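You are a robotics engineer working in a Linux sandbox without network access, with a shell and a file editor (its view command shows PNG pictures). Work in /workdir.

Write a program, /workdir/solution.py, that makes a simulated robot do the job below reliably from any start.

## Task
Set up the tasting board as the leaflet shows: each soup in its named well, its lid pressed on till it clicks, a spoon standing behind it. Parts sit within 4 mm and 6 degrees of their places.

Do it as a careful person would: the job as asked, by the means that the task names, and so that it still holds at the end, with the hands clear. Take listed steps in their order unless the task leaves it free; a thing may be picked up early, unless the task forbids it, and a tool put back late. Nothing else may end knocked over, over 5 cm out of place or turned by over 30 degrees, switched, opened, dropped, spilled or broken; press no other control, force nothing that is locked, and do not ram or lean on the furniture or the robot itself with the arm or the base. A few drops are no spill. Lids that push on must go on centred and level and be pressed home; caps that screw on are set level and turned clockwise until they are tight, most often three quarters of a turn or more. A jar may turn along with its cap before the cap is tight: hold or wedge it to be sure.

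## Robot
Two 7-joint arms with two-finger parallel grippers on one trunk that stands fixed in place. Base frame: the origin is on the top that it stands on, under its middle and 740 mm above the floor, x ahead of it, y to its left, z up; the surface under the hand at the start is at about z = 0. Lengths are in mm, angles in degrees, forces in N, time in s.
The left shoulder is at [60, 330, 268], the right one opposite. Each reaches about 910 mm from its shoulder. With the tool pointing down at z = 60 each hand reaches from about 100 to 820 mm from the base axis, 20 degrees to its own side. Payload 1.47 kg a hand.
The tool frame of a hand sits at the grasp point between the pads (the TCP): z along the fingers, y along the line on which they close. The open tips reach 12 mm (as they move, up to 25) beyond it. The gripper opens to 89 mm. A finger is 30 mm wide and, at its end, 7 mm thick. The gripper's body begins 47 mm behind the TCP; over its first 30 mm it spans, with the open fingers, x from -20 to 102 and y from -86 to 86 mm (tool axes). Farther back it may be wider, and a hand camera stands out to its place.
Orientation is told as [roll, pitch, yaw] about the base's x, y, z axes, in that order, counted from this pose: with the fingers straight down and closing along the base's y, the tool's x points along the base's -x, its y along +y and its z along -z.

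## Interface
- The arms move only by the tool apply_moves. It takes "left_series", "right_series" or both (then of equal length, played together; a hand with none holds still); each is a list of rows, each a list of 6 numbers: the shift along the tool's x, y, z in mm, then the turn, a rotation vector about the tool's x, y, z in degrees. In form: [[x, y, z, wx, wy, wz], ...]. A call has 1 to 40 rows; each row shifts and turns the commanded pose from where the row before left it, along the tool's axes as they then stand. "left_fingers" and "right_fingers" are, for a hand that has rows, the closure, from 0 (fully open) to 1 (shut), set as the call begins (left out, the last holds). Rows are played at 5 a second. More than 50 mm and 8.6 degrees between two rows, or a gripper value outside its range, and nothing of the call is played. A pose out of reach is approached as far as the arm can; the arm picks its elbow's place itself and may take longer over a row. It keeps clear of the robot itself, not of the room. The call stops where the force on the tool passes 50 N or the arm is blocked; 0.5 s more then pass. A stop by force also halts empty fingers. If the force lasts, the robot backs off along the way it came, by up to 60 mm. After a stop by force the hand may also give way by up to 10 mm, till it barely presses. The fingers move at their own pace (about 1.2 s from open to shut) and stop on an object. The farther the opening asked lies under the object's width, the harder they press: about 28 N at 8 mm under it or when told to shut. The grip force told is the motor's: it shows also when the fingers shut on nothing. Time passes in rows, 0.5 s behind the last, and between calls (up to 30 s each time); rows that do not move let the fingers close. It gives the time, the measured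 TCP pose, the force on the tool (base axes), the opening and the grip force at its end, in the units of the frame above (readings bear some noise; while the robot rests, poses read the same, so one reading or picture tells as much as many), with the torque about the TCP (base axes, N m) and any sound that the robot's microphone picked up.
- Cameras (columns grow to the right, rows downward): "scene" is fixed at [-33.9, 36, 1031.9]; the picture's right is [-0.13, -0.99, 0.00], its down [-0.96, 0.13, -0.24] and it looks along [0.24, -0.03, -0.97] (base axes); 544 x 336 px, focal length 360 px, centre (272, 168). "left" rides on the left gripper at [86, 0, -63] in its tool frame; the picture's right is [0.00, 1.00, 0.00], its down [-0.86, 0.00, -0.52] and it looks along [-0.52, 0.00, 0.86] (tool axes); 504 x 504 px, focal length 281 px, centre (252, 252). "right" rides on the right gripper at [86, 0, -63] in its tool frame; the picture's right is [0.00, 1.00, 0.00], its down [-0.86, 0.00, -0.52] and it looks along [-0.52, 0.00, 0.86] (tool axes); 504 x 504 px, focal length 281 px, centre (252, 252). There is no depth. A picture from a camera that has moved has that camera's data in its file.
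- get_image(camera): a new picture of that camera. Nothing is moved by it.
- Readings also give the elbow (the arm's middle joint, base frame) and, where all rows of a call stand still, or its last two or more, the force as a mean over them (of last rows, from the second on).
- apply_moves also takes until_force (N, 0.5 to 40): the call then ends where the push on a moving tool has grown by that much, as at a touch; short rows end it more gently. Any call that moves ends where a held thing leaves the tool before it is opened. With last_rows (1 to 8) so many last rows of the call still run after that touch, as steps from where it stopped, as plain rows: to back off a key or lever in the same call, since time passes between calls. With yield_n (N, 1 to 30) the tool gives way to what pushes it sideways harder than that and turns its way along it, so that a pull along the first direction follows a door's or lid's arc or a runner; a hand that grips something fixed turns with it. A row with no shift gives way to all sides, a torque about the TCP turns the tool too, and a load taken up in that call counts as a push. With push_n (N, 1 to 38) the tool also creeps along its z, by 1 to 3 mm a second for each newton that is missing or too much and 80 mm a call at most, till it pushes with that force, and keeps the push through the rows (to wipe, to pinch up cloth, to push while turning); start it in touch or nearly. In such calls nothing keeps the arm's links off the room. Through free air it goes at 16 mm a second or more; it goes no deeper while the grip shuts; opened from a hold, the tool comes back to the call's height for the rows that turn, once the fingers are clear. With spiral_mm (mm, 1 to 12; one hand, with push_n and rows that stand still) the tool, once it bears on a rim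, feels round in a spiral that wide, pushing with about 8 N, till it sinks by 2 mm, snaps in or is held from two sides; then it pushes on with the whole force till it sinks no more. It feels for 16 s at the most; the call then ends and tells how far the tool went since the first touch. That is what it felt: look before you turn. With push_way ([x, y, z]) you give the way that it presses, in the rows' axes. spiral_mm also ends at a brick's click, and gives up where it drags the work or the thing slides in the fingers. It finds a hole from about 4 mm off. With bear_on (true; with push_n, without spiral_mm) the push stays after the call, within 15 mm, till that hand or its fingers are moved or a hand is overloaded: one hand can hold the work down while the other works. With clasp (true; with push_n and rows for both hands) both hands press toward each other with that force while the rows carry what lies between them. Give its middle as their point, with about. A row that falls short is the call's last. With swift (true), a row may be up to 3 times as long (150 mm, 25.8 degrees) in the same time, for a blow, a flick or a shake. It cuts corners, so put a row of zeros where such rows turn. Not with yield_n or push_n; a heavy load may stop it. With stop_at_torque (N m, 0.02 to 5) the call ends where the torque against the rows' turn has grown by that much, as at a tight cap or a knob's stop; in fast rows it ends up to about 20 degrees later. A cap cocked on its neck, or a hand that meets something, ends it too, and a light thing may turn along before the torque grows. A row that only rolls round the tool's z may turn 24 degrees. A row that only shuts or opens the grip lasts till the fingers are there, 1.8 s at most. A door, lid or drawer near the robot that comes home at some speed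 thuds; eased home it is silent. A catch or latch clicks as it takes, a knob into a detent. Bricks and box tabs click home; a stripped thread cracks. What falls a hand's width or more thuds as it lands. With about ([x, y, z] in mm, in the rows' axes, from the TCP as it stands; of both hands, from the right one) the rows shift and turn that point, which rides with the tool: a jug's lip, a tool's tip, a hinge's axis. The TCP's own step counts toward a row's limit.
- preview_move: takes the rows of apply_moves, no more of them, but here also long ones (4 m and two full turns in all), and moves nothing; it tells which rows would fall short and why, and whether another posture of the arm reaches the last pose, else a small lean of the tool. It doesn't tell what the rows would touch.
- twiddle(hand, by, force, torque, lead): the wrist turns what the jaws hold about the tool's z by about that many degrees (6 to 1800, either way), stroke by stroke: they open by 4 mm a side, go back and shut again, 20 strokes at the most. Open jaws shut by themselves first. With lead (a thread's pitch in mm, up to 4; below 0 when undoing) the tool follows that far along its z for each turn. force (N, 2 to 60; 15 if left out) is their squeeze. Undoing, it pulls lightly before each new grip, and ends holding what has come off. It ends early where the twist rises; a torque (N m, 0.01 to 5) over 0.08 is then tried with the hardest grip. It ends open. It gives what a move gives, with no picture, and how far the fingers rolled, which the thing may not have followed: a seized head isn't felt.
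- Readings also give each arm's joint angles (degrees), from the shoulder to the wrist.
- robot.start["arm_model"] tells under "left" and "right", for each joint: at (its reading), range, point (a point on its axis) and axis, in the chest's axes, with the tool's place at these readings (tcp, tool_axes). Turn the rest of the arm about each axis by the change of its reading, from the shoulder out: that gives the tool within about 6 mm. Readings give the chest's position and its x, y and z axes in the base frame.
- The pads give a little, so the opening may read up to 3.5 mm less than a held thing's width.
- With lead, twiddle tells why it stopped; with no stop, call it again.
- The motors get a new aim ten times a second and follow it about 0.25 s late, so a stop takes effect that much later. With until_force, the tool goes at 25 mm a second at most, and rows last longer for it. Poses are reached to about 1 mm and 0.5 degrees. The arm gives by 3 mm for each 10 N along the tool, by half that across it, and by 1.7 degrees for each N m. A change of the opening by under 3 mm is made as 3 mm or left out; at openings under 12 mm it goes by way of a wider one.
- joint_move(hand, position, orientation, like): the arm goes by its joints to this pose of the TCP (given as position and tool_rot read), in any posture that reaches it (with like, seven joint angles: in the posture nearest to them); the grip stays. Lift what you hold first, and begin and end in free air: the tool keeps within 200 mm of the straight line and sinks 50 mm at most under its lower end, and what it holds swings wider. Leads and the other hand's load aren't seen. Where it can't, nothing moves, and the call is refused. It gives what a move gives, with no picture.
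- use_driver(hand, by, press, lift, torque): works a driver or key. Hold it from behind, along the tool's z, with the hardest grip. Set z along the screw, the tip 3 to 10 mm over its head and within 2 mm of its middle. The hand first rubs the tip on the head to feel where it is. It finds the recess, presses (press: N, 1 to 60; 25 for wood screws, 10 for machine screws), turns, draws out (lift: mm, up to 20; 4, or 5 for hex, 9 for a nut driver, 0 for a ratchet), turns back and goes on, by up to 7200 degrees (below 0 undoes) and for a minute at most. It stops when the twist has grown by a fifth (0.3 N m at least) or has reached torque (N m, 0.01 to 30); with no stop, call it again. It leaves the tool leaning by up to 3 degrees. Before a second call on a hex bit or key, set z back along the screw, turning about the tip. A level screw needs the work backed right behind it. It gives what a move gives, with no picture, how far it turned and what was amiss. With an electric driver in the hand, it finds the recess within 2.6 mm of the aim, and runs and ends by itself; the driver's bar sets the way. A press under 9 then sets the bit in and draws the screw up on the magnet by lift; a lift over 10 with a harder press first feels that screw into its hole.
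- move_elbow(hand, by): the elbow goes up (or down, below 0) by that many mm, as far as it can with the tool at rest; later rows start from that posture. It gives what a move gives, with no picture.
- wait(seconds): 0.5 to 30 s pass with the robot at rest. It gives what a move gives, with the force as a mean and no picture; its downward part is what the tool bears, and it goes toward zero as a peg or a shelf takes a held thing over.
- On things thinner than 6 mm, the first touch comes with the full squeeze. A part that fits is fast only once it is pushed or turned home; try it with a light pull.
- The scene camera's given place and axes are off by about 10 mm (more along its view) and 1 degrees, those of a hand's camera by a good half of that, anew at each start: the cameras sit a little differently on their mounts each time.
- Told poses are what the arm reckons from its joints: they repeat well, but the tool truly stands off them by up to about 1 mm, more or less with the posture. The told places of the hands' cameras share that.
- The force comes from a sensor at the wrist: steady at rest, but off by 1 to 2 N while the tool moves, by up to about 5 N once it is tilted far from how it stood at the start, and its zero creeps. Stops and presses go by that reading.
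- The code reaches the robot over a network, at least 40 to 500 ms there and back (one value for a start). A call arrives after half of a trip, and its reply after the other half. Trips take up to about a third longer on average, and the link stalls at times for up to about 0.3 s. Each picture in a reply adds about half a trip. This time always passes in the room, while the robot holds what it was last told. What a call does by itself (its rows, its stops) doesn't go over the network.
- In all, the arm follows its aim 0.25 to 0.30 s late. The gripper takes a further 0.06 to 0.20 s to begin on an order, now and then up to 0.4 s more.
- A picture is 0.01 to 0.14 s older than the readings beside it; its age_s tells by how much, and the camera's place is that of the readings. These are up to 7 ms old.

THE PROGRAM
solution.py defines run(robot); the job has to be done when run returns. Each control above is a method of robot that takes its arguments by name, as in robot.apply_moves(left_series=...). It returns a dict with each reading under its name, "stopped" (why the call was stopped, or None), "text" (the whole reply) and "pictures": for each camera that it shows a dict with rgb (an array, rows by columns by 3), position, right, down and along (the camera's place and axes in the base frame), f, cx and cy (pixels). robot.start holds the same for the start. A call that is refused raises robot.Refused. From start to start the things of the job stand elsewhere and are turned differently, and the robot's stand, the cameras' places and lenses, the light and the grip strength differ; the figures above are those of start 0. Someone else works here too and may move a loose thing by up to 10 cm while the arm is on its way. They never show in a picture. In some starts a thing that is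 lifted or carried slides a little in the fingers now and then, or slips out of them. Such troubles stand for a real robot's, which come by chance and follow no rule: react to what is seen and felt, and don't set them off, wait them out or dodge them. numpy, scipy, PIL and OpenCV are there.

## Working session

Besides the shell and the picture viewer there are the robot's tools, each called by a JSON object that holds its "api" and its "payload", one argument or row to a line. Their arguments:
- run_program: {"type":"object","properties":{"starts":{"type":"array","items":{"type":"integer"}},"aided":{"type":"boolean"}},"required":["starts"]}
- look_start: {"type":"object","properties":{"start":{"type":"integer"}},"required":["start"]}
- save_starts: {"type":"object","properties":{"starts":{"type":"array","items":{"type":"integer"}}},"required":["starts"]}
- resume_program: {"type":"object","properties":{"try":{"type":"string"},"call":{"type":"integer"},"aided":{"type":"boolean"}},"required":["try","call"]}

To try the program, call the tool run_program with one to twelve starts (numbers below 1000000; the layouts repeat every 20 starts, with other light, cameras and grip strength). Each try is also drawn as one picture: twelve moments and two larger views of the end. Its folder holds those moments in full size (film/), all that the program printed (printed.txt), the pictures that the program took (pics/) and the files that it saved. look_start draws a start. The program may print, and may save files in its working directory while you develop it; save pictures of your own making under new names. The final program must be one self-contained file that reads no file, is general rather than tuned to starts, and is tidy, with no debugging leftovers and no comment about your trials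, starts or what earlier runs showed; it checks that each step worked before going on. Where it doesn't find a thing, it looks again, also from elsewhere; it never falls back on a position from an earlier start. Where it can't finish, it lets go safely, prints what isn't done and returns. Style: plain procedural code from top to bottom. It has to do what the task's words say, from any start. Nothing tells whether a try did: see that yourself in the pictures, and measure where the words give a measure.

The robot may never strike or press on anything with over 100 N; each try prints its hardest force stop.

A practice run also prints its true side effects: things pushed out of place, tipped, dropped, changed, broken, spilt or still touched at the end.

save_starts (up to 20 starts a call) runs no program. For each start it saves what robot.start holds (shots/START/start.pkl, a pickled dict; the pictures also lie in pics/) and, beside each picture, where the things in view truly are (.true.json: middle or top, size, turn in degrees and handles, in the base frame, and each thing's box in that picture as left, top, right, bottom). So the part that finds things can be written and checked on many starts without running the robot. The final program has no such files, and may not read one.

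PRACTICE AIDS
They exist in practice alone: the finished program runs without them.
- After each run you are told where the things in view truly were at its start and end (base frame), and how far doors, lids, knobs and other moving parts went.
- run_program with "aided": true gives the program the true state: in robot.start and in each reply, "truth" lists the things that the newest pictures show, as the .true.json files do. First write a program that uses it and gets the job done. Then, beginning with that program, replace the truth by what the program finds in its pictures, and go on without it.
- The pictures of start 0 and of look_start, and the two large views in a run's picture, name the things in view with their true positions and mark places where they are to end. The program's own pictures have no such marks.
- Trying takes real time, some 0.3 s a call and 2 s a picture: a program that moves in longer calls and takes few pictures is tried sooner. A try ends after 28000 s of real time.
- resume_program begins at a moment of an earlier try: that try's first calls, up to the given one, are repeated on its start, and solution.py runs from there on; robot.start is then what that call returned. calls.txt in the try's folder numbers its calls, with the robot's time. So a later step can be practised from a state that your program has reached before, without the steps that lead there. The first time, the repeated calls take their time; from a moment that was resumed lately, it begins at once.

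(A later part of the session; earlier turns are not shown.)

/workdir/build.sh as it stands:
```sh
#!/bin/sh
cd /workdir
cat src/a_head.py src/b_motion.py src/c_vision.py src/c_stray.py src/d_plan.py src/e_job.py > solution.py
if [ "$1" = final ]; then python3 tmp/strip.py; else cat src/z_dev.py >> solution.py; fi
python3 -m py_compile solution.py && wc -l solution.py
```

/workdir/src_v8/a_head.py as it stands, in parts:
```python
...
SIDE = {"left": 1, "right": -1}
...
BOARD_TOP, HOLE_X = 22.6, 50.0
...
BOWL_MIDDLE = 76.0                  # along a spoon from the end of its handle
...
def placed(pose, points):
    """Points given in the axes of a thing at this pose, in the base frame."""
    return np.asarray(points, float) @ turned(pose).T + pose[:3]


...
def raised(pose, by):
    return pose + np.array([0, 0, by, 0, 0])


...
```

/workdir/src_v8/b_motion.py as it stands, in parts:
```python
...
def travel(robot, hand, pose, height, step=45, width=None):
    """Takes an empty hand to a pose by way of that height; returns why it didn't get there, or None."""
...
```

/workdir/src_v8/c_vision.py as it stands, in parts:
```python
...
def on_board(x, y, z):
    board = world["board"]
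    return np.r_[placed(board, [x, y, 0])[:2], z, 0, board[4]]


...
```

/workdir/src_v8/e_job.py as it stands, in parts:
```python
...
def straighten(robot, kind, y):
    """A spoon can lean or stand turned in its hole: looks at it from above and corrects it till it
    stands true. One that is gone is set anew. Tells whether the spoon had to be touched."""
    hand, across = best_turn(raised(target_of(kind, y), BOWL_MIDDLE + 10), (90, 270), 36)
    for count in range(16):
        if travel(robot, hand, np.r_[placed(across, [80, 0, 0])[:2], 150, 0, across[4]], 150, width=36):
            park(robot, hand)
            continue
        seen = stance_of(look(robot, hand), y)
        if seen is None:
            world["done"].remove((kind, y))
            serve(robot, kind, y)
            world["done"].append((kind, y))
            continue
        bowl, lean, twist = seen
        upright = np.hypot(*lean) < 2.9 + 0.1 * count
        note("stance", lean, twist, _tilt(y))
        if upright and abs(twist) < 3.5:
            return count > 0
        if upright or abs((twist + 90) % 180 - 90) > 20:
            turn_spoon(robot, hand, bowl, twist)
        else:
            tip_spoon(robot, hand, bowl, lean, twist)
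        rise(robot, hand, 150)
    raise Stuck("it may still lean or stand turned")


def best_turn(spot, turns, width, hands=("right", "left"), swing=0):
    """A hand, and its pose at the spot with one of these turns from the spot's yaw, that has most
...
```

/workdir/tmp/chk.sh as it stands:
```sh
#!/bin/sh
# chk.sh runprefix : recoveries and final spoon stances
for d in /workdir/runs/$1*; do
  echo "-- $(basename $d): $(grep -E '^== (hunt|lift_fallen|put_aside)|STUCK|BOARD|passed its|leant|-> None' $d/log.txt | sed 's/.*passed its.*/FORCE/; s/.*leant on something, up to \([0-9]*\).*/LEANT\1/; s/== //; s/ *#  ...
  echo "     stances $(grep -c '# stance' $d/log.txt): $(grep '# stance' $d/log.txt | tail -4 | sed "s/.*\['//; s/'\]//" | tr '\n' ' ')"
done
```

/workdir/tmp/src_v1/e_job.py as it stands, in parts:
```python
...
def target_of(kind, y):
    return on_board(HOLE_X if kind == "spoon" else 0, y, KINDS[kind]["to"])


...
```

```bash
cd /workdir && python3 - <<'EOF'
import sys
sys.path.insert(0,'tmp'); from ed import *
sub('e_job.py', '''    hand, across = best_turn(raised(target_of(kind, y), BOWL_MIDDLE + 10), (90, 270), 36)
    for count in range(16):
        if travel(robot, hand, np.r_[placed(across, [80, 0, 0])[:2], 150, 0, across[4]], 150, width=36):
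''', '''    hand = best_turn(raised(target_of(kind, y), BOWL_MIDDLE + 10), (90, 270), 36)[0]
    for count in range(16):
        if travel(robot, hand, on_board(HOLE_X, y + 80 * SIDE[hand], 150) + [0, 0, 0, 0, 90 * SIDE[hand]], 150, width=36):
''')
EOF
awk '/== serve spoon -120/{c=1} c' runs/050_start64/log.txt | grep -vE "right_fingers': 0.0\}|left_fingers': 0.0\}| PIC $" | sed -n '1,135p' | sed 's/ F \[[^]]*\]//; s/ q \[[^]]*\]//' | cut -c1-200 | grep -vE "^[0-9]+ [lr] PIC" | head -120
```

```text
== serve spoon -120
== fetch spoon -120
   # choose_grip spoon -> ('right', array([ 495.7, -352.4,    6. ,    0. ,    4.5]), array([ 495.7, -352.4,   79. ,    0. ,  -85.5]), array([469. , -78.1,  82. ,   0. , -89.9])) cpu 0.07
390 r apply {'right_fingers': 0.66} [495.3, -352.8, 134.3] [0.0, 0.1, -85.4] w 30.0 t 736.5 
   # sight spoon -120 -> [ 495.9 -351.9    5.7    0.     4.6] cpu 0.01
392 r apply  [495.3, -352.0, 114.4] [0.0, 0.1, -85.5] w 30.0 t 738.8 
   # sight spoon -120 -> [ 495.7 -352.     5.7    0.     4.5] cpu 0.01
394 r apply {'until_force': 4} [495.8, -351.7, 89.4] [0.0, 0.1, -85.5] w 30.0 t 741.0 
395 r apply {'until_force': 4} [496.2, -351.7, 79.6] [0.0, 0.1, -85.5] w 30.0 t 742.4 
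396 r apply {'right_fingers': 1.0} [496.2, -351.7, 79.6] [0.0, 0.1, -85.5] w 5.7 t 744.0 
== deliver right spoon -120
398 r apply  [496.0, -351.8, 120.7] [0.0, 0.1, -85.5] w 5.7 t 746.8 
399 r apply  [462.2, -100.8, 121.0] [0.0, 0.0, -89.7] w 0.0 t 751.2 ['stopped in row 19 (right hand): the held thing left the tool; the commanded pose is now the measured one']
400 r apply {'right_fingers': 0.66} [462.3, -100.8, 120.9] [0.1, 0.1, -89.7] w 30.0 t 752.8 
401 r apply  [461.6, -100.9, 180.1] [0.1, 0.1, -89.7] w 30.0 t 754.4 
== hunt spoon -120
   # BOARD [-1.  -0.1  0.   0.  -0.4] 0.84
   # located [ 452.9 -118.7   27.9   87.6   77.6] 1.0
   # located [ 452.9 -118.8   26.8   88.5   77.9] 0.96
   # TRUE [(array([ 1.1, -0.2, -0.8]), 89)]
== lift_fallen spoon -120
   # fallen grip right [ 446.8 -147.    49.6  -10.  -102.1] 78.46
421 r apply {'right_fingers': 0.75} [447.2, -146.9, 120.4] [0.0, -10.1, -101.9] w 21.6 t 795.9 
422 r apply  [446.3, -147.1, 79.7] [0.0, -10.1, -101.8] w 21.6 t 797.9 
423 r apply {'until_force': 3} [447.4, -147.2, 58.1] [0.0, -10.0, -101.9] w 21.6 t 799.7 
424 r apply {'until_force': 3} [446.5, -146.7, 48.2] [0.0, -10.0, -101.9] w 21.6 t 801.7 
425 r apply {'right_fingers': 1.0} [446.6, -147.1, 48.2] [0.0, -10.0, -101.9] w 5.9 t 803.3 
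426 r apply  [454.8, -155.5, 68.5] [0.0, -10.0, -101.9] w 5.9 t 805.1 
427 r apply  [454.5, -155.7, 111.1] [0.0, -10.0, -101.9] w 5.9 t 806.9 
== put_aside right
429 r apply  [344.6, -259.8, 116.9] [-0.1, -11.5, -45.9] w 5.9 t 813.8 
430 r apply {'until_force': 3} [344.4, -258.5, 39.6] [-0.1, -11.5, -45.9] w 5.9 t 817.9 
431 r apply {'until_force': 3} [344.9, -259.3, 29.8] [-0.1, -11.5, -45.9] w 5.9 t 819.3 
432 r apply {'right_fingers': 0.66} [344.8, -259.4, 29.7] [-0.1, -11.5, -45.9] w 30.0 t 820.6 
433 r apply {'right_fingers': 0.66} [344.8, -259.4, 29.7] [-0.1, -11.5, -45.9] w 30.0 t 821.6 
434 r apply  [344.8, -259.5, 183.0] [-0.1, -11.5, -45.9] w 30.0 t 824.0 
== hunt spoon -120
   # BOARD [-1.2 -0.4  0.   0.  -0.4] 0.88
   # located [ 323.9 -239.3    4.1   89.5  133.2] 1.02
   # located [ 323.6 -239.3    3.9   89.6  133.3] 1.0
   # TRUE [(array([ 1.4,  0.3, -0.9]), 90)]
== lift_fallen spoon -120
453 r PREVIEW right hand would fall short: row 4, 5, 6, 7, 8 (row 4: joint 2, 4 at its end (1 is at the shoulder); short by 2.0 mm and 8.0 degrees; another posture 
   # fallen grip right [ 325.7 -241.5   25.     0.  -226.7] -89.62
455 r apply {'right_fingers': 0.75} [324.2, -241.4, 98.1] [0.3, -0.1, 133.3] w 21.9 t 868.5 
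456 r apply  [324.8, -241.6, 57.8] [0.2, -0.1, 133.4] w 21.9 t 870.5 
457 r apply {'until_force': 3} [325.7, -241.3, 36.2] [0.2, 0.0, 133.4] w 21.9 t 872.4 
458 r apply {'until_force': 3} [325.1, -241.9, 25.9] [0.2, 0.0, 133.4] w 21.9 t 874.4 
459 r apply {'right_fingers': 1.0} [325.1, -241.8, 25.9] [0.2, 0.0, 133.4] w 5.9 t 876.0 
460 r apply  [319.6, -252.4, 45.9] [0.2, 0.0, 133.3] w 5.9 t 877.8 
461 r apply  [319.4, -251.5, 88.1] [0.2, 0.0, 133.4] w 5.9 t 879.6 
== put_aside right
463 r apply  [292.9, -69.6, 172.7] [0.3, 0.0, -167.8] w 0.0 t 884.7 ['heard: thud', 'stopped in row 15 (right hand): the held thing left the tool; the commanded pose is now the measured one']
464 r apply {'right_fingers': 0.66} [292.8, -69.5, 172.7] [0.2, 0.0, -167.8] w 30.0 t 886.3 
465 r apply {'right_fingers': 0.66} [292.8, -69.5, 172.7] [0.2, 0.0, -167.8] w 30.0 t 887.3 
466 r apply  [292.4, -69.7, 179.9] [0.3, 0.0, -167.7] w 30.0 t 888.3 
== hunt spoon -120
   # BOARD [-1.2  0.3  0.   0.  -0.4] 0.79
   # located [328.7  42.9   3.6  91.2 106.2] 0.83
   # located [328.6  42.2   3.2  90.3 106.4] 1.0
   # TRUE [(array([ 1.4, -0.2, -0.2]), 90)]
== lift_fallen spoon -120
485 r apply  [328.5, 42.8, 261.1] [0.0, 0.2, 109.0] w 88.8 t 928.3 
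486 r joint  [349.8, -359.5, 330.5] [0.0, -0.1, -90.1] w 88.8 t 933.6 
   # fallen grip left [327.   47.5  27.9 -10.  106.4] -100.26
488 l apply {'left_fingers': 0.75} [327.0, 48.1, 96.4] [-0.1, -10.3, 106.4] w 21.9 t 937.4 
489 l apply  [327.9, 48.8, 56.2] [-0.1, -10.2, 106.4] w 21.9 t 939.5 
490 l apply {'until_force': 3} [327.1, 47.9, 34.4] [-0.1, -10.2, 106.5] w 21.9 t 941.3 
491 l apply {'until_force': 3} [326.9, 47.6, 27.7] [-0.1, -10.2, 106.4] w 21.9 t 943.3 ['TOUCH']
492 l apply  [326.8, 47.6, 28.7] [-0.1, -10.2, 106.4] w 21.9 t 944.2 
493 l apply {'left_fingers': 1.0} [326.8, 47.6, 28.6] [-0.1, -10.2, 106.4] w 5.9 t 945.9 
494 l apply  [315.7, 42.6, 48.0] [-0.1, -10.2, 106.4] w 5.9 t 947.7 
495 l apply  [315.4, 42.4, 88.0] [-0.2, -10.2, 106.4] w 5.9 t 949.5 
== put_aside left
497 l apply  [414.8, 422.1, 116.5] [0.2, -10.1, -105.8] w 5.9 t 958.1 
498 l apply {'until_force': 3} [415.0, 421.7, 38.4] [0.2, -10.1, -105.8] w 5.9 t 962.1 
499 l apply {'until_force': 3} [415.0, 421.8, 28.6] [0.2, -10.1, -105.8] w 5.9 t 963.5 
500 l apply {'left_fingers': 0.66} [415.0, 421.9, 28.5] [0.2, -10.1, -105.8] w 30.0 t 964.9 
501 l apply {'left_fingers': 0.66} [415.0, 421.9, 28.5] [0.2, -10.1, -105.8] w 30.0 t 965.9 
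502 l apply  [415.1, 421.1, 181.9] [0.2, -10.0, -105.8] w 30.0 t 968.3 
== hunt spoon -120
   # BOARD [-0.  -0.3  0.   0.  -0. ] 0.79
   # located [ 417.1  427.5    4.2   89.3 -105.5] 1.01
   # located [ 417.   427.6    3.9   88.6 -105.4] 1.0
   # TRUE [(array([-1. ,  0.4, -0.9]), 90)]
== lift_fallen spoon -120
521 l apply  [416.4, 429.4, 261.7] [0.3, 0.2, -39.5] w 88.3 t 1007.1 
522 l joint  [350.1, 440.2, 329.6] [0.0, 0.0, 89.9] w 88.3 t 1012.1 
   # fallen grip right [ 413.4  414.5   22.6   70.  -105.4] -18.55
524 r apply {'right_fingers': 0.75} [415.5, 413.8, 92.2] [0.4, 69.8, -105.3] w 21.9 t 1017.8 
525 r apply  [415.4, 413.9, 51.6] [0.4, 69.8, -105.3] w 21.9 t 1019.8 
526 r apply {'until_force': 3} [414.1, 414.0, 29.6] [0.5, 69.8, -105.2] w 21.9 t 1021.7 
527 r apply {'until_force': 3} [414.3, 414.5, 22.0] [0.3, 69.5, -105.4] w 21.9 t 1023.7 
528 r apply {'right_fingers': 1.0} [414.4, 414.5, 21.9] [-0.1, 69.5, -105.8] w 5.9 t 1025.4 
529 r apply  [413.8, 426.3, 40.1] [-0.3, 70.0, -105.9] w 5.9 t 1027.2 
530 r apply  [413.9, 426.8, 82.8] [-0.3, 70.0, -106.0] w 5.9 t 1029.1 
532 r apply  [414.0, 426.1, 107.9] [0.2, 29.8, -105.6] w 5.9 t 1032.0 ['right hand out of reach, approached as far as the arm can: row 7 (row 7: the arm is stretched; short by 3.0 mm and 4.0 degrees)'
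== deliver right spoon -120
534 r apply  [413.6, 426.5, 84.9] [0.0, 29.9, -105.7] w 5.9 t 1034.7 
535 r apply  [463.8, -61.2, 104.7] [0.1, -18.3, -69.9] w 5.9 t 1042.8 
   # mark [-1.8 -0.5  0.   0.   0. ] 1.0
== set_spoon right -120
537 r apply  [452.3, -61.6, 102.3] [0.1, -18.3, -69.9] w 5.9 t 1044.4 
538 r apply {'until_force': 2.5} [452.5, -62.5, 83.5] [0.1, -18.3, -69.9] w 5.9 t 1046.2 
```

```bash
cd /workdir && ./build.sh
```

```text
1567 solution.py
```

{"api": "run_program", "payload": {
  "starts": [73,74,75,76,77,78,79,80,81,82,83,88],
  "aided": true
}}

```text
start 73: the program ran to its end; ended at 648 s after 379 calls; force stops 0; side effects: none; picture: runs/051_start73/film.png
truly, at the start (base frame, mm): tomato soup sample middle [261.0, 197.0, 23.0], turned 114.0 degrees; split pea soup sample middle [425.0, 493.0, 23.0], turned 21.0 degrees; corn soup sample middle [294.0, 441.0, 23.0], turned -63.0 degrees; black bean soup sample middle [168.0, 271.0, 23.0], turned 29.0 degrees; tasting spoon middle [471.0, -29.0, 52.0], turned -89.0 degrees; tasting spoon middle [472.0, -73.0, 52.0], turned -89.0 degrees; tasting spoon middle [473.0, -117.0, 52.0], turned -89.0 degrees; tasting spoon middle [474.0, -161.0, 52.0], turned -89.0 degrees; dome lid middle [186.0, 47.0, 9.0], turned 89.0 degrees; dome lid middle [242.0, -156.0, 9.0], turned 92.0 degrees; dome lid middle [295.0, -32.0, 9.0], turned 120.0 degrees; dome lid middle [385.0, -87.0, 9.0], turned 94.0 degrees; spoon block middle [473.0, -95.0, 11.0], turned -89.0 degrees; tasting board middle [419.0, 192.0, 12.0], turned -90.0 degrees; leaflet middle [654.0, 187.0, 133.0], turned -84.0 degrees; spoon carton middle [727.0, -168.0, 58.0], turned -91.0 degrees
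truly, at the end (base frame, mm): tomato soup sample middle [419.0, 312.0, 32.0], turned 174.0 degrees; split pea soup sample middle [418.0, 233.0, 32.0], turned 22.0 degrees; corn soup sample middle [418.0, 153.0, 32.0], turned -63.0 degrees; black bean soup sample middle [419.0, 73.0, 32.0], turned -30.0 degrees; tasting spoon middle [468.0, 312.0, 55.0], turned -91.0 degrees; dome lid middle [418.0, 233.0, 57.0], turned 90.0 degrees; dome lid middle [418.0, 153.0, 57.0], turned 92.0 degrees; dome lid middle [419.0, 312.0, 57.0], turned 120.0 degrees; dome lid middle [419.0, 73.0, 57.0], turned 18.0 degrees; spoon block middle [473.0, -95.0, 11.0], turned -89.0 degrees
elbow 250 done 12 {}

start 74: the program ran to its end; ended at 588 s after 390 calls; force stops 0; side effects: none; picture: runs/051_start74/film.png
truly, at the start (base frame, mm): tomato soup sample middle [197.0, 163.0, 23.0], turned -159.0 degrees; split pea soup sample middle [565.0, 458.0, 23.0], turned -140.0 degrees; corn soup sample middle [394.0, 347.0, 23.0], turned 12.0 degrees; black bean soup sample middle [262.0, 375.0, 23.0], turned 169.0 degrees; tasting spoon middle [511.0, -173.0, 52.0], turned -99.0 degrees; tasting spoon middle [503.0, -216.0, 52.0], turned -99.0 degrees; tasting spoon middle [496.0, -260.0, 52.0], turned -99.0 degrees; tasting spoon middle [489.0, -303.0, 52.0], turned -99.0 degrees; dome lid middle [277.0, -111.0, 9.0], turned 59.0 degrees; dome lid middle [224.0, -232.0, 9.0], turned 102.0 degrees; dome lid middle [309.0, -19.0, 9.0], turned 91.0 degrees; dome lid middle [333.0, -218.0, 9.0], turned 118.0 degrees; tasting board middle [419.0, 92.0, 12.0], turned -90.0 degrees; spoon block middle [500.0, -238.0, 11.0], turned -99.0 degrees; leaflet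 middle [666.0, 64.0, 133.0], turned -94.0 degrees; spoon carton middle [733.0, -208.0, 58.0], turned -88.0 degrees
truly, at the end (base frame, mm): tomato soup sample middle [418.0, 213.0, 32.0], turned -144.0 degrees; split pea soup sample middle [419.0, 133.0, 32.0], turned -140.0 degrees; corn soup sample middle [418.0, 53.0, 32.0], turned 11.0 degrees; black bean soup sample middle [419.0, -27.0, 32.0], turned 170.0 degrees; tasting spoon middle [468.0, 133.0, 55.0], turned -90.0 degrees; dome lid middle [418.0, 213.0, 57.0], turned 59.0 degrees; dome lid middle [419.0, -27.0, 57.0], turned 141.0 degrees; dome lid middle [418.0, 53.0, 57.0], turned 15.0 degrees; dome lid middle [419.0, 133.0, 57.0], turned 119.0 degrees; spoon block middle [500.0, -238.0, 11.0], turned -99.0 degrees
elbow 361 done 12 {}

start 75: the program ran to its end; ended at 484 s after 327 calls; force stops 0; side effects: none; picture: runs/051_start75/film.png
truly, at the start (base frame, mm): tomato soup sample middle [207.0, 201.0, 23.0], turned 150.0 degrees; split pea soup sample middle [391.0, 155.0, 23.0], turned 166.0 degrees; corn soup sample middle [382.0, 270.0, 23.0], turned -105.0 degrees; black bean soup sample middle [176.0, -48.0, 23.0], turned 65.0 degrees; tasting spoon middle [459.0, -330.0, 52.0], turned -93.0 degrees; tasting spoon middle [457.0, -374.0, 52.0], turned -93.0 degrees; tasting spoon middle [455.0, -418.0, 52.0], turned -93.0 degrees; tasting spoon middle [453.0, -462.0, 52.0], turned -93.0 degrees; dome lid middle [184.0, -271.0, 9.0], turned 69.0 degrees; dome lid middle [270.0, -270.0, 9.0], turned 94.0 degrees; dome lid middle [353.0, -302.0, 9.0], turned 92.0 degrees; dome lid middle [315.0, -429.0, 9.0], turned 111.0 degrees; leaflet middle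 [619.0, -55.0, 133.0], turned -94.0 degrees; tasting board middle [369.0, -58.0, 12.0], turned -90.0 degrees; spoon block middle [456.0, -396.0, 11.0], turned -93.0 degrees; napkin carton middle [683.0, 242.0, 58.0], turned -92.0 degrees
truly, at the end (base frame, mm): tomato soup sample middle [369.0, 63.0, 32.0], turned 150.0 degrees; split pea soup sample middle [368.0, -17.0, 32.0], turned 166.0 degrees; corn soup sample middle [369.0, -97.0, 32.0], turned -103.0 degrees; black bean soup sample middle [369.0, -177.0, 32.0], turned 64.0 degrees; tasting spoon middle [418.0, 63.0, 55.0], turned -90.0 degrees; tasting spoon middle [418.0, -17.0, 55.0], turned -90.0 degrees; tasting spoon middle [417.0, -98.0, 55.0], turned -90.0 degrees; tasting spoon middle [418.0, -178.0, 55.0], turned -90.0 degrees; dome lid middle [369.0, -177.0, 57.0], turned 118.0 degrees; dome lid middle [369.0, -97.0, 57.0], turned 177.0 degrees; dome lid middle [368.0, -17.0, 57.0], turned 77.0 degrees; dome lid middle [369.0, 63.0, 57.0], turned 110.0 degrees; spoon block middle [456.0, -396.0, 11.0], turned -93.0 degrees; napkin carton middle [677.0, 362.0, 58.0], turned -92.0 degrees; spoon carton middle [677.0, -478.0, 58.0], turned -89.0 degrees; napkin carton middle [677.0, 302.0, 58.0], turned -88.0 degrees
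elbow 399 done 12 {}

start 76: the program ran to its end; ended at 598 s after 335 calls; force stops 0; side effects: none; picture: runs/051_start76/film.png
truly, at the start (base frame, mm): tomato soup sample middle [191.0, 223.0, 23.0], turned 45.0 degrees; split pea soup sample middle [245.0, 361.0, 23.0], turned -16.0 degrees; corn soup sample middle [575.0, 494.0, 23.0], turned 43.0 degrees; black bean soup sample middle [398.0, 367.0, 23.0], turned -4.0 degrees; tasting spoon middle [524.0, -158.0, 52.0], turned -79.0 degrees; tasting spoon middle [532.0, -202.0, 52.0], turned -79.0 degrees; tasting spoon middle [540.0, -245.0, 52.0], turned -79.0 degrees; tasting spoon middle [549.0, -288.0, 52.0], turned -79.0 degrees; dome lid middle [194.0, -68.0, 9.0], turned -159.0 degrees; dome lid middle [214.0, -224.0, 9.0], turned 83.0 degrees; dome lid middle [412.0, -128.0, 9.0], turned 91.0 degrees; dome lid middle [347.0, -286.0, 9.0], turned 123.0 degrees; leaflet middle [623.0, 119.0, 133.0], turned -88.0 degrees; tasting board middle [419.0, 92.0, 12.0], turned -90.0 degrees; spoon block middle [536.0, -223.0, 11.0], turned -79.0 degrees
truly, at the end (base frame, mm): tomato soup sample middle [418.0, 213.0, 32.0], turned 77.0 degrees; split pea soup sample middle [419.0, 132.0, 32.0], turned -18.0 degrees; corn soup sample middle [418.0, 53.0, 32.0], turned 44.0 degrees; black bean soup sample middle [419.0, -27.0, 32.0], turned -3.0 degrees; tasting spoon middle [468.0, 212.0, 55.0], turned -90.0 degrees; tasting spoon middle [468.0, 132.0, 55.0], turned -90.0 degrees; tasting spoon middle [466.0, 52.0, 55.0], turned -90.0 degrees; tasting spoon middle [467.0, -27.0, 55.0], turned -90.0 degrees; dome lid middle [418.0, 213.0, 57.0], turned -158.0 degrees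; dome lid middle [419.0, -27.0, 57.0], turned 113.0 degrees; dome lid middle [418.0, 53.0, 57.0], turned 92.0 degrees; dome lid middle [419.0, 132.0, 57.0], turned 120.0 degrees; spoon block middle [536.0, -223.0, 11.0], turned -79.0 degrees
elbow 327 done 12 {}

start 77: the program ran to its end; ended at 626 s after 317 calls; force stops 0; side effects: none; picture: runs/051_start77/film.png
truly, at the start (base frame, mm): tomato soup sample middle [238.0, -45.0, 23.0], turned 85.0 degrees; split pea soup sample middle [411.0, 242.0, 23.0], turned 90.0 degrees; corn soup sample middle [178.0, 95.0, 23.0], turned 55.0 degrees; tasting spoon middle [439.0, -267.0, 52.0], turned -86.0 degrees; tasting spoon middle [443.0, -311.0, 52.0], turned -86.0 degrees; tasting spoon middle [446.0, -355.0, 52.0], turned -86.0 degrees; tasting spoon middle [450.0, -399.0, 52.0], turned -86.0 degrees; dome lid middle [191.0, -242.0, 9.0], turned 89.0 degrees; dome lid middle [204.0, -349.0, 9.0], turned 126.0 degrees; dome lid middle [254.0, -142.0, 9.0], turned 101.0 degrees; dome lid middle [348.0, -302.0, 9.0], turned 87.0 degrees; leaflet middle [598.0, -11.0, 133.0], turned -90.0 degrees; spoon block middle [445.0, -333.0, 11.0], turned -86.0 degrees; spoon carton middle [677.0, -428.0, 58.0], turned -89.0 degrees; spoon carton middle [683.0, -488.0, 58.0], turned -91.0 degrees; tasting board middle [369.0, -8.0, 12.0], turned -90.0 degrees
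truly, at the end (base frame, mm): tomato soup sample middle [368.0, 112.0, 32.0], turned 145.0 degrees; split pea soup sample middle [369.0, 33.0, 32.0], turned 92.0 degrees; corn soup sample middle [369.0, -47.0, 32.0], turned 55.0 degrees; black bean soup sample middle [369.0, -127.0, 32.0], turned -92.0 degrees; tasting spoon middle [418.0, 112.0, 55.0], turned -90.0 degrees; tasting spoon middle [418.0, 32.0, 55.0], turned -89.0 degrees; tasting spoon middle [418.0, -47.0, 55.0], turned -90.0 degrees; tasting spoon middle [418.0, -128.0, 55.0], turned -90.0 degrees; dome lid middle [369.0, -47.0, 57.0], turned 119.0 degrees; dome lid middle [369.0, -127.0, 57.0], turned -169.0 degrees; dome lid middle [368.0, 112.0, 57.0], turned 24.0 degrees; dome lid middle [369.0, 33.0, 57.0], turned 41.0 degrees; spoon block middle [444.0, -333.0, 11.0], turned -86.0 degrees; napkin carton middle [677.0, 412.0, 58.0], turned -92.0 degrees; spoon carton middle [677.0, -428.0, 58.0], turned -89.0 degrees; spoon carton middle [677.0, -368.0, 58.0], turned -91.0 degrees
elbow 382 done 12 {}

start 78: the program ran to its end; ended at 507 s after 336 calls; force stops 0; side effects: none; picture: runs/051_start78/film.png
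truly, at the start (base frame, mm): tomato soup sample middle [277.0, 63.0, 23.0], turned -151.0 degrees; split pea soup sample middle [281.0, 186.0, 23.0], turned 1.0 degrees; corn soup sample middle [532.0, 373.0, 23.0], turned -59.0 degrees; black bean soup sample middle [273.0, 348.0, 23.0], turned -136.0 degrees; tasting spoon middle [554.0, -245.0, 52.0], turned -72.0 degrees; tasting spoon middle [568.0, -287.0, 52.0], turned -72.0 degrees; tasting spoon middle [582.0, -329.0, 52.0], turned -72.0 degrees; tasting spoon middle [595.0, -371.0, 52.0], turned -72.0 degrees; dome lid middle [181.0, -186.0, 9.0], turned 119.0 degrees; dome lid middle [312.0, -358.0, 9.0], turned 55.0 degrees; dome lid middle [295.0, -227.0, 9.0], turned 83.0 degrees; dome lid middle [406.0, -342.0, 9.0], turned -15.0 degrees; tasting board middle [419.0, -8.0, 12.0], turned -90.0 degrees; leaflet middle [676.0, 32.0, 133.0], turned -92.0 degrees; spoon block middle [575.0, -308.0, 11.0], turned -72.0 degrees; napkin carton middle [733.0, 292.0, 58.0], turned -92.0 degrees
truly, at the end (base frame, mm): tomato soup sample middle [418.0, 112.0, 32.0], turned -150.0 degrees; split pea soup sample middle [419.0, 33.0, 32.0], turned 2.0 degrees; corn soup sample middle [419.0, -47.0, 32.0], turned -58.0 degrees; black bean soup sample middle [419.0, -127.0, 32.0], turned -137.0 degrees; tasting spoon middle [468.0, 114.0, 55.0], turned -88.0 degrees; tasting spoon middle [467.0, 34.0, 55.0], turned -89.0 degrees; tasting spoon middle [468.0, -47.0, 55.0], turned -88.0 degrees; tasting spoon middle [468.0, -128.0, 55.0], turned -88.0 degrees; dome lid middle [419.0, -127.0, 57.0], turned 131.0 degrees; dome lid middle [419.0, -47.0, 57.0], turned 54.0 degrees; dome lid middle [418.0, 112.0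, 57.0], turned 81.0 degrees; dome lid middle [419.0, 33.0, 57.0], turned -1.0 degrees; spoon block middle [575.0, -308.0, 11.0], turned -72.0 degrees
elbow 373 done 12 {}

start 79: the program ran to its end; ended at 549 s after 338 calls; force stops 0; side effects: none; picture: runs/051_start79/film.png
truly, at the start (base frame, mm): tomato soup sample middle [297.0, 265.0, 23.0], turned -120.0 degrees; split pea soup sample middle [369.0, 487.0, 23.0], turned -134.0 degrees; corn soup sample middle [256.0, 440.0, 23.0], turned 120.0 degrees; black bean soup sample middle [185.0, 150.0, 23.0], turned 159.0 degrees; tasting spoon middle [557.0, -208.0, 52.0], turned -118.0 degrees; tasting spoon middle [536.0, -246.0, 52.0], turned -118.0 degrees; tasting spoon middle [515.0, -285.0, 52.0], turned -118.0 degrees; tasting spoon middle [495.0, -324.0, 52.0], turned -118.0 degrees; dome lid middle [249.0, -92.0, 9.0], turned 124.0 degrees; dome lid middle [249.0, -214.0, 9.0], turned 70.0 degrees; dome lid middle [403.0, -208.0, 9.0], turned 100.0 degrees; dome lid middle [251.0, -323.0, 9.0], turned 98.0 degrees; tasting board middle [369.0, 42.0, 12.0], turned -90.0 degrees; leaflet middle [595.0, 67.0, 133.0], turned -89.0 degrees; spoon block middle [526.0, -266.0, 11.0], turned -118.0 degrees; spoon carton middle [683.0, -258.0, 58.0], turned -88.0 degrees
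truly, at the end (base frame, mm): tomato soup sample middle [369.0, 163.0, 32.0], turned -75.0 degrees; split pea soup sample middle [369.0, 83.0, 32.0], turned -147.0 degrees; corn soup sample middle [369.0, 3.0, 32.0], turned 104.0 degrees; black bean soup sample middle [369.0, -77.0, 32.0], turned 159.0 degrees; dome lid middle [369.0, 83.0, 57.0], turned 50.0 degrees; dome lid middle [369.0, 3.0, 57.0], turned 86.0 degrees; dome lid middle [369.0, 163.0, 57.0], turned 114.0 degrees; dome lid middle [369.0, -77.0, 57.0], turned 156.0 degrees; spoon block middle [526.0, -266.0, 11.0], turned -118.0 degrees; napkin carton middle [677.0, 462.0, 58.0], turned -92.0 degrees; spoon carton middle [677.0, -378.0, 58.0], turned -89.0 degrees; napkin carton middle [677.0, 402.0, 58.0], turned -88.0 degrees; spoon carton middle [677.0, -318.0, 58.0], turned -91.0 degrees; napkin carton middle [683.0, 522.0, 58.0], turned -88.0 degrees; spoon carton middle [683.0, -438.0, 58.0], turned -91.0 degrees; napkin carton middle [683.0, 342.0, 58.0], turned -92.0 degrees
elbow 306 done 12 {}

start 80: the program ran to its end; ended at 595 s after 333 calls; force stops 0; side effects: none; picture: runs/051_start80/film.png
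truly, at the start (base frame, mm): tomato soup sample middle [446.0, 288.0, 23.0], turned 51.0 degrees; split pea soup sample middle [230.0, 331.0, 23.0], turned 7.0 degrees; corn soup sample middle [131.0, 73.0, 23.0], turned -131.0 degrees; black bean soup sample middle [147.0, 239.0, 23.0], turned 91.0 degrees; tasting spoon middle [403.0, -268.0, 52.0], turned -96.0 degrees; tasting spoon middle [398.0, -312.0, 52.0], turned -96.0 degrees; tasting spoon middle [394.0, -356.0, 52.0], turned -96.0 degrees; tasting spoon middle [389.0, -399.0, 52.0], turned -96.0 degrees; dome lid middle [164.0, -241.0, 9.0], turned 83.0 degrees; dome lid middle [213.0, -355.0, 9.0], turned 88.0 degrees; dome lid middle [263.0, -228.0, 9.0], turned 61.0 degrees; dome lid middle [299.0, -376.0, 9.0], turned 91.0 degrees; spoon block middle [396.0, -334.0, 11.0], turned -96.0 degrees; leaflet middle [553.0, 10.0, 133.0], turned -96.0 degrees; spoon carton middle [633.0, -308.0, 58.0], turned -88.0 degrees; tasting board middle [319.0, -8.0, 12.0], turned -90.0 degrees
truly, at the end (base frame, mm): tomato soup sample middle [318.0, 113.0, 32.0], turned 51.0 degrees; split pea soup sample middle [318.0, 32.0, 32.0], turned -38.0 degrees; corn soup sample middle [318.0, -47.0, 32.0], turned 170.0 degrees; black bean soup sample middle [319.0, -127.0, 32.0], turned 31.0 degrees; tasting spoon middle [367.0, 115.0, 55.0], turned -90.0 degrees; tasting spoon middle [368.0, 32.0, 55.0], turned -91.0 degrees; tasting spoon middle [368.0, -48.0, 55.0], turned -90.0 degrees; tasting spoon middle [368.0, -127.0, 55.0], turned -90.0 degrees; dome lid middle [319.0, -127.0, 57.0], turned 116.0 degrees; dome lid middle [318.0, -47.0, 57.0], turned 135.0 degrees; dome lid middle [318.0, 113.0,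 57.0], turned 154.0 degrees; dome lid middle [318.0, 32.0, 57.0], turned 150.0 degrees; spoon block middle [396.0, -334.0, 11.0], turned -96.0 degrees; spoon carton middle [627.0, -428.0, 58.0], turned -89.0 degrees; napkin carton middle [627.0, 412.0, 58.0], turned -92.0 degrees; napkin carton middle [627.0, 352.0, 58.0], turned -88.0 degrees
elbow 371 done 12 {}

start 81: the program ran to its end; ended at 534 s after 347 calls; force stops 0; side effects: none; picture: runs/051_start81/film.png
truly, at the start (base frame, mm): tomato soup sample middle [275.0, 66.0, 23.0], turned -79.0 degrees; corn soup sample middle [534.0, 266.0, 23.0], turned -172.0 degrees; black bean soup sample middle [389.0, 441.0, 23.0], turned 91.0 degrees; tasting spoon middle [483.0, -247.0, 52.0], turned -89.0 degrees; tasting spoon middle [484.0, -291.0, 52.0], turned -89.0 degrees; tasting spoon middle [485.0, -335.0, 52.0], turned -89.0 degrees; tasting spoon middle [485.0, -379.0, 52.0], turned -89.0 degrees; dome lid middle [191.0, -149.0, 9.0], turned 54.0 degrees; dome lid middle [242.0, -271.0, 9.0], turned 144.0 degrees; dome lid middle [359.0, -233.0, 9.0], turned -65.0 degrees; dome lid middle [387.0, -367.0, 9.0], turned 106.0 degrees; tasting board middle [419.0, -8.0, 12.0], turned -90.0 degrees; leaflet middle [637.0, -26.0, 133.0], turned -91.0 degrees; spoon block middle [484.0, -313.0, 11.0], turned -89.0 degrees; napkin carton middle [733.0, 292.0, 58.0], turned -92.0 degrees; spoon carton middle [733.0, -308.0, 58.0], turned -88.0 degrees
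truly, at the end (base frame, mm): tomato soup sample middle [419.0, 113.0, 32.0], turned -79.0 degrees; split pea soup sample middle [419.0, 33.0, 32.0], turned 75.0 degrees; corn soup sample middle [419.0, -47.0, 32.0], turned -171.0 degrees; black bean soup sample middle [418.0, -127.0, 32.0], turned 91.0 degrees; tasting spoon middle [468.0, 112.0, 55.0], turned -90.0 degrees; tasting spoon middle [468.0, 32.0, 55.0], turned -89.0 degrees; tasting spoon middle [468.0, -47.0, 55.0], turned -90.0 degrees; tasting spoon middle [468.0, -127.0, 55.0], turned -89.0 degrees; dome lid middle [419.0, 33.0, 57.0], turned 87.0 degrees; dome lid middle [418.0, -127.0, 57.0], turned 176.0 degrees; dome lid middle [419.0, 113.0, 57.0], turned -66.0 degrees; dome lid middle [419.0, -47.0, 57.0], turned 149.0 degrees; spoon block middle [484.0, -313.0, 11.0], turned -89.0 degrees
elbow 366 done 12 {}

start 82: the program ran to its end; ended at 494 s after 349 calls; force stops 0; side effects: none; picture: runs/051_start82/film.png
truly, at the start (base frame, mm): tomato soup sample middle [380.0, 260.0, 23.0], turned 103.0 degrees; split pea soup sample middle [150.0, 219.0, 23.0], turned -96.0 degrees; corn soup sample middle [191.0, 363.0, 23.0], turned -23.0 degrees; black bean soup sample middle [257.0, 242.0, 23.0], turned -71.0 degrees; tasting spoon middle [452.0, -209.0, 52.0], turned -67.0 degrees; tasting spoon middle [469.0, -249.0, 52.0], turned -67.0 degrees; tasting spoon middle [486.0, -290.0, 52.0], turned -67.0 degrees; tasting spoon middle [503.0, -331.0, 52.0], turned -67.0 degrees; dome lid middle [197.0, -110.0, 9.0], turned -84.0 degrees; dome lid middle [262.0, -264.0, 9.0], turned 62.0 degrees; dome lid middle [356.0, -210.0, 9.0], turned 69.0 degrees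; dome lid middle [370.0, -342.0, 9.0], turned 62.0 degrees; tasting board middle [369.0, 42.0, 12.0], turned -90.0 degrees; spoon block middle [477.0, -270.0, 11.0], turned -67.0 degrees; leaflet middle [618.0, 52.0, 133.0], turned -92.0 degrees; spoon carton middle [683.0, -258.0, 58.0], turned -88.0 degrees
truly, at the end (base frame, mm): split pea soup sample middle [368.0, 83.0, 32.0], turned -96.0 degrees; corn soup sample middle [368.0, 3.0, 32.0], turned -83.0 degrees; black bean soup sample middle [368.0, -77.0, 32.0], turned -72.0 degrees; tasting spoon middle [420.0, 2.0, 55.0], turned -90.0 degrees; tasting spoon middle [418.0, -78.0, 55.0], turned -90.0 degrees; dome lid middle [368.0, 163.0, 57.0], turned -84.0 degrees; dome lid middle [368.0, -77.0, 57.0], turned 90.0 degrees; dome lid middle [368.0, 3.0, 57.0], turned 24.0 degrees; spoon block middle [477.0, -270.0, 11.0], turned -67.0 degrees; spoon carton middle [677.0, -378.0, 58.0], turned -89.0 degrees; spoon carton middle [677.0, -318.0, 58.0], turned -92.0 degrees; spoon carton middle [683.0, -438.0, 58.0], turned -91.0 degrees; spoon carton middle [683.0, -258.0, 58.0], turned -88.0 degrees; spoon carton middle [677.0, -498.0, 58.0], turned -89.0 degrees
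elbow 352 done 12 {}

start 83: the program ran to its end; ended at 70 s after 32 calls; force stops 0; side effects: none; picture: runs/051_start83/film.png
truly, at the start (base frame, mm): tomato soup sample middle [228.0, 227.0, 23.0], turned -166.0 degrees; split pea soup sample middle [287.0, 447.0, 23.0], turned 64.0 degrees; corn soup sample middle [116.0, 27.0, 23.0], turned -105.0 degrees; black bean soup sample middle [403.0, 298.0, 23.0], turned 107.0 degrees; tasting spoon middle [393.0, -218.0, 52.0], turned -84.0 degrees; tasting spoon middle [397.0, -262.0, 52.0], turned -84.0 degrees; tasting spoon middle [402.0, -305.0, 52.0], turned -84.0 degrees; tasting spoon middle [406.0, -349.0, 52.0], turned -84.0 degrees; dome lid middle [144.0, -143.0, 9.0], turned 76.0 degrees; dome lid middle [109.0, -225.0, 9.0], turned 81.0 degrees; dome lid middle [289.0, -231.0, 9.0], turned 83.0 degrees; dome lid middle [269.0, -349.0, 9.0], turned 65.0 degrees; leaflet middle [582.0, -6.0, 133.0], turned -89.0 degrees; napkin carton middle [633.0, 292.0, 58.0], turned -92.0 degrees; tasting board middle [319.0, -8.0, 12.0], turned -90.0 degrees; napkin carton middle [627.0, 352.0, 58.0], turned -88.0 degrees
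truly, at the end (base frame, mm): tomato soup sample middle [228.0, 227.0, 23.0], turned -166.0 degrees; split pea soup sample middle [287.0, 447.0, 23.0], turned 64.0 degrees; corn soup sample middle [116.0, 27.0, 23.0], turned -105.0 degrees; black bean soup sample middle [403.0, 298.0, 23.0], turned 107.0 degrees; tasting spoon middle [397.0, -262.0, 52.0], turned -84.0 degrees; tasting spoon middle [402.0, -305.0, 52.0], turned -84.0 degrees; tasting spoon middle [406.0, -349.0, 52.0], turned -84.0 degrees; dome lid middle [144.0, -143.0, 9.0], turned 76.0 degrees; dome lid middle [109.0, -225.0, 9.0], turned 81.0 degrees; dome lid middle [289.0, -231.0, 9.0], turned 83.0 degrees; dome lid middle [269.0, -349.0, 9.0], turned 65.0 degrees; spoon block middle [399.0, -283.0, 11.0], turned -84.0 degrees; napkin carton middle [627.0, 412.0, 58.0], turned -92.0 degrees; spoon carton middle [627.0, -428.0, 58.0], turned -89.0 degrees; spoon carton middle [627.0, -368.0, 58.0], turned -91.0 degrees; napkin carton middle [627.0, 352.0, 58.0], turned -88.0 degrees
Nothing is done: the board and its labels cannot be made out from close by
elbow 357 done 0 {}

start 88: the program ran to its end; ended at 520 s after 362 calls; force stops 0; side effects: none; picture: runs/051_start88/film.png
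truly, at the start (base frame, mm): tomato soup sample middle [219.0, 148.0, 23.0], turned -96.0 degrees; split pea soup sample middle [279.0, 486.0, 23.0], turned 144.0 degrees; corn soup sample middle [357.0, 335.0, 23.0], turned -116.0 degrees; black bean soup sample middle [195.0, 238.0, 23.0], turned -28.0 degrees; tasting spoon middle [636.0, -140.0, 52.0], turned -115.0 degrees; tasting spoon middle [618.0, -180.0, 52.0], turned -115.0 degrees; tasting spoon middle [600.0, -220.0, 52.0], turned -115.0 degrees; tasting spoon middle [582.0, -260.0, 52.0], turned -115.0 degrees; dome lid middle [195.0, -90.0, 9.0], turned 74.0 degrees; dome lid middle [196.0, -174.0, 9.0], turned 78.0 degrees; dome lid middle [432.0, -131.0, 9.0], turned 126.0 degrees; dome lid middle [324.0, -257.0, 9.0], turned 12.0 degrees; leaflet middle [616.0, 133.0, 133.0], turned -89.0 degrees; tasting board middle [419.0, 92.0, 12.0], turned -90.0 degrees; spoon block middle [609.0, -200.0, 11.0], turned -115.0 degrees; napkin carton middle [733.0, 392.0, 58.0], turned -92.0 degrees
truly, at the end (base frame, mm): tomato soup sample middle [418.0, 213.0, 32.0], turned -101.0 degrees; split pea soup sample middle [418.0, 133.0, 32.0], turned 149.0 degrees; corn soup sample middle [418.0, 53.0, 32.0], turned -116.0 degrees; black bean soup sample middle [418.0, -27.0, 32.0], turned -28.0 degrees; tasting spoon middle [468.0, -27.0, 55.0], turned -90.0 degrees; tasting spoon middle [467.0, 52.0, 55.0], turned -90.0 degrees; tasting spoon middle [467.0, 133.0, 55.0], turned -90.0 degrees; tasting spoon middle [468.0, 212.0, 55.0], turned -90.0 degrees; dome lid middle [418.0, 213.0, 57.0], turned 74.0 degrees; dome lid middle [418.0, -27.0, 57.0], turned 121.0 degrees; dome lid middle [418.0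, 53.0, 57.0], turned 125.0 degrees; dome lid middle [418.0, 133.0, 57.0], turned 13.0 degrees; spoon block middle [609.0, -200.0, 11.0], turned -115.0 degrees
elbow 360 done 12 {}
```

```bash
cd /workdir && sh tmp/chk.sh 051; cut -c1-220 runs/051_start83/log.txt | sed 's/ F \[[^]]*\]//' | head -40; ls runs/051_start83; cat tmp/off.py; cat tmp/h2.py
```

```text
-- 051_start73: 2 unseen-cup;
     stances 13: T0 Y-1[-1.0, -1.0] T3 Y0[-3.0, -2.0] T0 Y2[-1.0, 0.0] T0 Y0[-1.0, -1.0] 
-- 051_start74: 2 unseen-cup;
     stances 15: T2 Y0[-3.0, 0.0] T0 Y0[-1.0, 0.0] T0 Y0[-1.0, -1.0] T0 Y0[-1.0, 0.0] 
-- 051_start75: 
     stances 9: T0 Y0[-1.0, 1.0] T0 Y0[-1.0, 1.0] T1 Y0[-2.0, 0.0] T0 Y0[-1.0, 0.0] 
-- 051_start76: unseen-cup;
     stances 9: T0 Y0[-1.0, 0.0] T0 Y0[-1.0, 0.0] T2 Y0[-3.0, 0.0] T0 Y0[-2.0, 1.0] 
-- 051_start77: unseen-cup;
     stances 4: T0 Y0[-1.0, 0.0] T0 Y1[-1.0, 0.0] T0 Y0[-1.0, 1.0] T0 Y0[-1.0, 0.0] 
-- 051_start78: 
     stances 10: T1 Y2[-1.0, 2.0] T2 Y1[-2.0, 2.0] T0 Y2[-1.0, 1.0] T0 Y2[-1.0, 0.0] 
-- 051_start79: 
     stances 10: T0 Y0[-1.0, 0.0] T0 Y1[-1.0, 0.0] T0 Y0[-1.0, -1.0] T0 Y0[0.0, 0.0] 
-- 051_start80: 
     stances 9: T3 Y0[-2.0, 3.0] T0 Y-1[-1.0, 0.0] T0 Y0[-1.0, 0.0] T0 Y0[-1.0, 1.0] 
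-- 051_start81: 
     stances 11: T0 Y0[-1.0, -1.0] T0 Y1[-1.0, -1.0] T0 Y0[-1.0, 0.0] T0 Y1[-1.0, 0.0] 
-- 051_start82: 
     stances 12: T0 Y2[0.0, 1.0] T0 Y1[-1.0, 0.0] T2 Y0[1.0, 0.0] T0 Y0[-1.0, 0.0] 
-- 051_start83: 
     stances 0: 
-- 051_start88: unseen-cup;
     stances 11: T0 Y0[-1.0, 0.0] T0 Y0[-2.0, 1.0] T0 Y0[-2.0, 0.0] T0 Y0[-1.0, 1.0] 
== meet_board right
1 l apply  [425.5, 162.1, 289.6] [0.0, 0.0, 0.0] w 88.8 q [40, -15, -13, 122, -4, 73, -152] t 1.2 
2 l joint  [349.6, 400.2, 330.2] [0.1, 0.2, 90.1] w 88.8 q [-32, -36, 13, 131, 8, 85, -112] t 3.7 
3 r apply  [369.7, 49.6, 309.4] [-0.1, 0.0, 0.1] w 88.8 q [65, 2, -15, 101, 0, 77, -130] t 6.0 
4 r PIC 
5 r apply  [330.5, -21.3, 139.5] [-0.1, 0.1, 1.5] w 88.8 q [62, -4, -14, 137, -1, 47, -132] t 9.8 
6 r PIC 
7 r apply  [298.4, -60.5, 140.5] [0.2, 0.1, -78.4] w 88.8 q [58, -14, -9, 147, -3, 47, -51] t 14.2 
8 r PIC 
9 r apply  [251.2, -41.9, 140.4] [0.2, 0.2, -159.0] w 88.8 q [50, -17, 7, 150, 2, 47, 34] t 18.8 
10 r PIC 
== survey right
11 r apply {'right_fingers': 0.0} [340.1, -63.4, 299.7] [-0.2, 0.2, -150.2] w 88.8 q [48, -18, -4, 124, -1, 74, 15] t 22.3 
12 r PIC 
13 r apply {'right_fingers': 0.0} [380.0, -203.0, 300.3] [0.1, 0.2, -90.2] w 88.8 q [52, -30, -24, 130, -12, 77, -57] t 27.0 
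14 r PIC spoon d[13.0, -15.0, -248.3] z[6.0, 97.0] yaw-84.0 tilt0
== meet_board left
15 r apply  [375.1, -202.7, 299.7] [0.1, 0.1, -90.2] w 88.8 q [51, -30, -23, 131, -12, 78, -56] t 29.3 
16 r joint  [349.9, -403.1, 329.9] [0.0, 0.2, -90.0] w 88.8 q [-15, -35, 0, 132, 0, 84, -105] t 31.8 
17 l apply  [370.1, 50.2, 309.8] [0.2, 0.0, 2.8] w 88.8 q [-2, -16, 39, 116, 10, 77, -144] t 35.6 
18 l PIC 
19 l apply  [332.7, 96.0, 139.3] [0.0, -0.1, 5.5] w 88.8 q [0, -18, 41, 147, 16, 48, -146] t 39.1 
20 l PIC 
21 l apply  [294.4, 131.3, 139.4] [-0.3, -0.1, 85.5] w 88.8 q [-8, -37, 49, 155, 32, 56, -80] t 43.5 
22 l PIC 
23 l apply  [252.6, 101.7, 139.5] [-0.1, 0.1, 165.5] w 88.8 q [-14, -54, 61, 154, 49, 69, -4] t 48.1 
24 l PIC 
25 l apply  [319.3, 120.1, 139.2] [0.2, 0.1, 45.4] w 88.8 q [-6, -26, 45, 151, 24, 51, -114] t 53.7 
26 l PIC 
27 l apply  [268.5, 124.0, 139.4] [-0.3, 0.0, 125.5] w 88.8 q [-11, -48, 55, 156, 42, 63, -44] t 58.3 
28 l PIC 
29 l apply  [255.5, 74.3, 140.1] [0.0, 0.1, -154.7] w 88.8 q [-22, -61, 67, 149, 56, 76, 33] t 63.0 
30 l PIC 
31 l apply  [270.8, 74.4, 259.9] [-0.1, 0.0, -154.8] w 88.8 q [-24, -58, 52, 135, 42, 90, 35] t 66.0 
32 l joint  [349.9, 397.5, 329.9] [-0.3, 0.0, 90.1] w 88.8 q [-31, -37, 13, 132, 8, 84, -111] t 70.0 
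   # mount {'left': array([  0.2,  -2.4, -16.7,  -0.4,  -0.2,  -0. ]), 'right': array([-5.7, -1.8, -0.1,  0.2,  0.4, -0.4])} elbow-by 357.0 {'middle': array([320.4,  -2.5]), 'cups': {'corn': array([116. ,  27.5,  44.2,  
calls.txt
film
film.png
l018.pkl
l020.pkl
l022.pkl
l024.pkl
l026.pkl
l028.pkl
l030.pkl
log.txt
pics
printed.txt
r004.pkl
r006.pkl
r008.pkl
r010.pkl
r012.pkl
r014.pkl
solution.py
import pickle,glob,time,numpy as np,cv2
np.set_printoptions(precision=2,suppress=True,linewidth=170)
for f in ('a_head','b_motion','c_vision','d_plan'): exec(compile(open(f'/workdir/src/{f}.py').read(),f,'exec'))
for _h in SIDE: mount[_h]=np.zeros(6);white[_h]=np.ones(3)*220
def lv(f):
    d=pickle.load(open(f,'rb'));h='left' if f.split('/')[-1][0]=='l' else 'right'
    readings.update(d['r']);mount.update(d.get('mount',{}));white.update(d.get('white',{}));world.update(d.get('world',{}));v=make_view(h,d['pic']);v['truth']=d.get('truth');return v
def truth(run):
    T={}
    for f in glob.glob(run+'/*.pkl'):
        for t in pickle.load(open(f,'rb'))['truth'] or []: T[(t['name'],tuple(t['centre']))]=t
    return list(T.values())
RUNS=[r for r in sorted(glob.glob('/workdir/runs/009_*')) if not r.endswith('25')]+['/workdir/runs/008_start15']
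def draw(v,items,f=None):
    im=v['rgb'].copy();im[v['free']==0]=im[v['free']==0]*.6+[60,0,60];im=np.ascontiguousarray(im.astype(np.uint8)[...,::-1])
    for name,pose in items:
        for p in project(v,placed(pose,OUTLINES[name][1][:,:3])): cv2.circle(im,(int(round(p[0])),int(round(p[1]))),1,(0,255,255),-1)
    return im[::-1,::-1]
def sheet(ims,cols,f='/workdir/tmp/a.png',sc=1):
    ims=[cv2.resize(i,None,fx=sc,fy=sc,interpolation=cv2.INTER_AREA) for i in ims]
    while len(ims)%cols: ims.append(ims[0]*0)
    cv2.imwrite(f,np.vstack([np.hstack(ims[r:r+cols]) for r in range(0,len(ims),cols)]))
def bake(v):
    v['told place'],v['told axes']=camera(v);v['white']=white[v['hand']].copy()
    for h in SIDE: mount[h]=np.zeros(6)
    return v
from off import *
import sys
ims=[]
for f in sys.argv[2:]:
    v=lv('/workdir/runs/'+f+'.pkl');ims.append(np.ascontiguousarray(v['rgb'].astype(np.uint8)[::-1,::-1,::-1]))
sheet(ims,int(sys.argv[1]))
```

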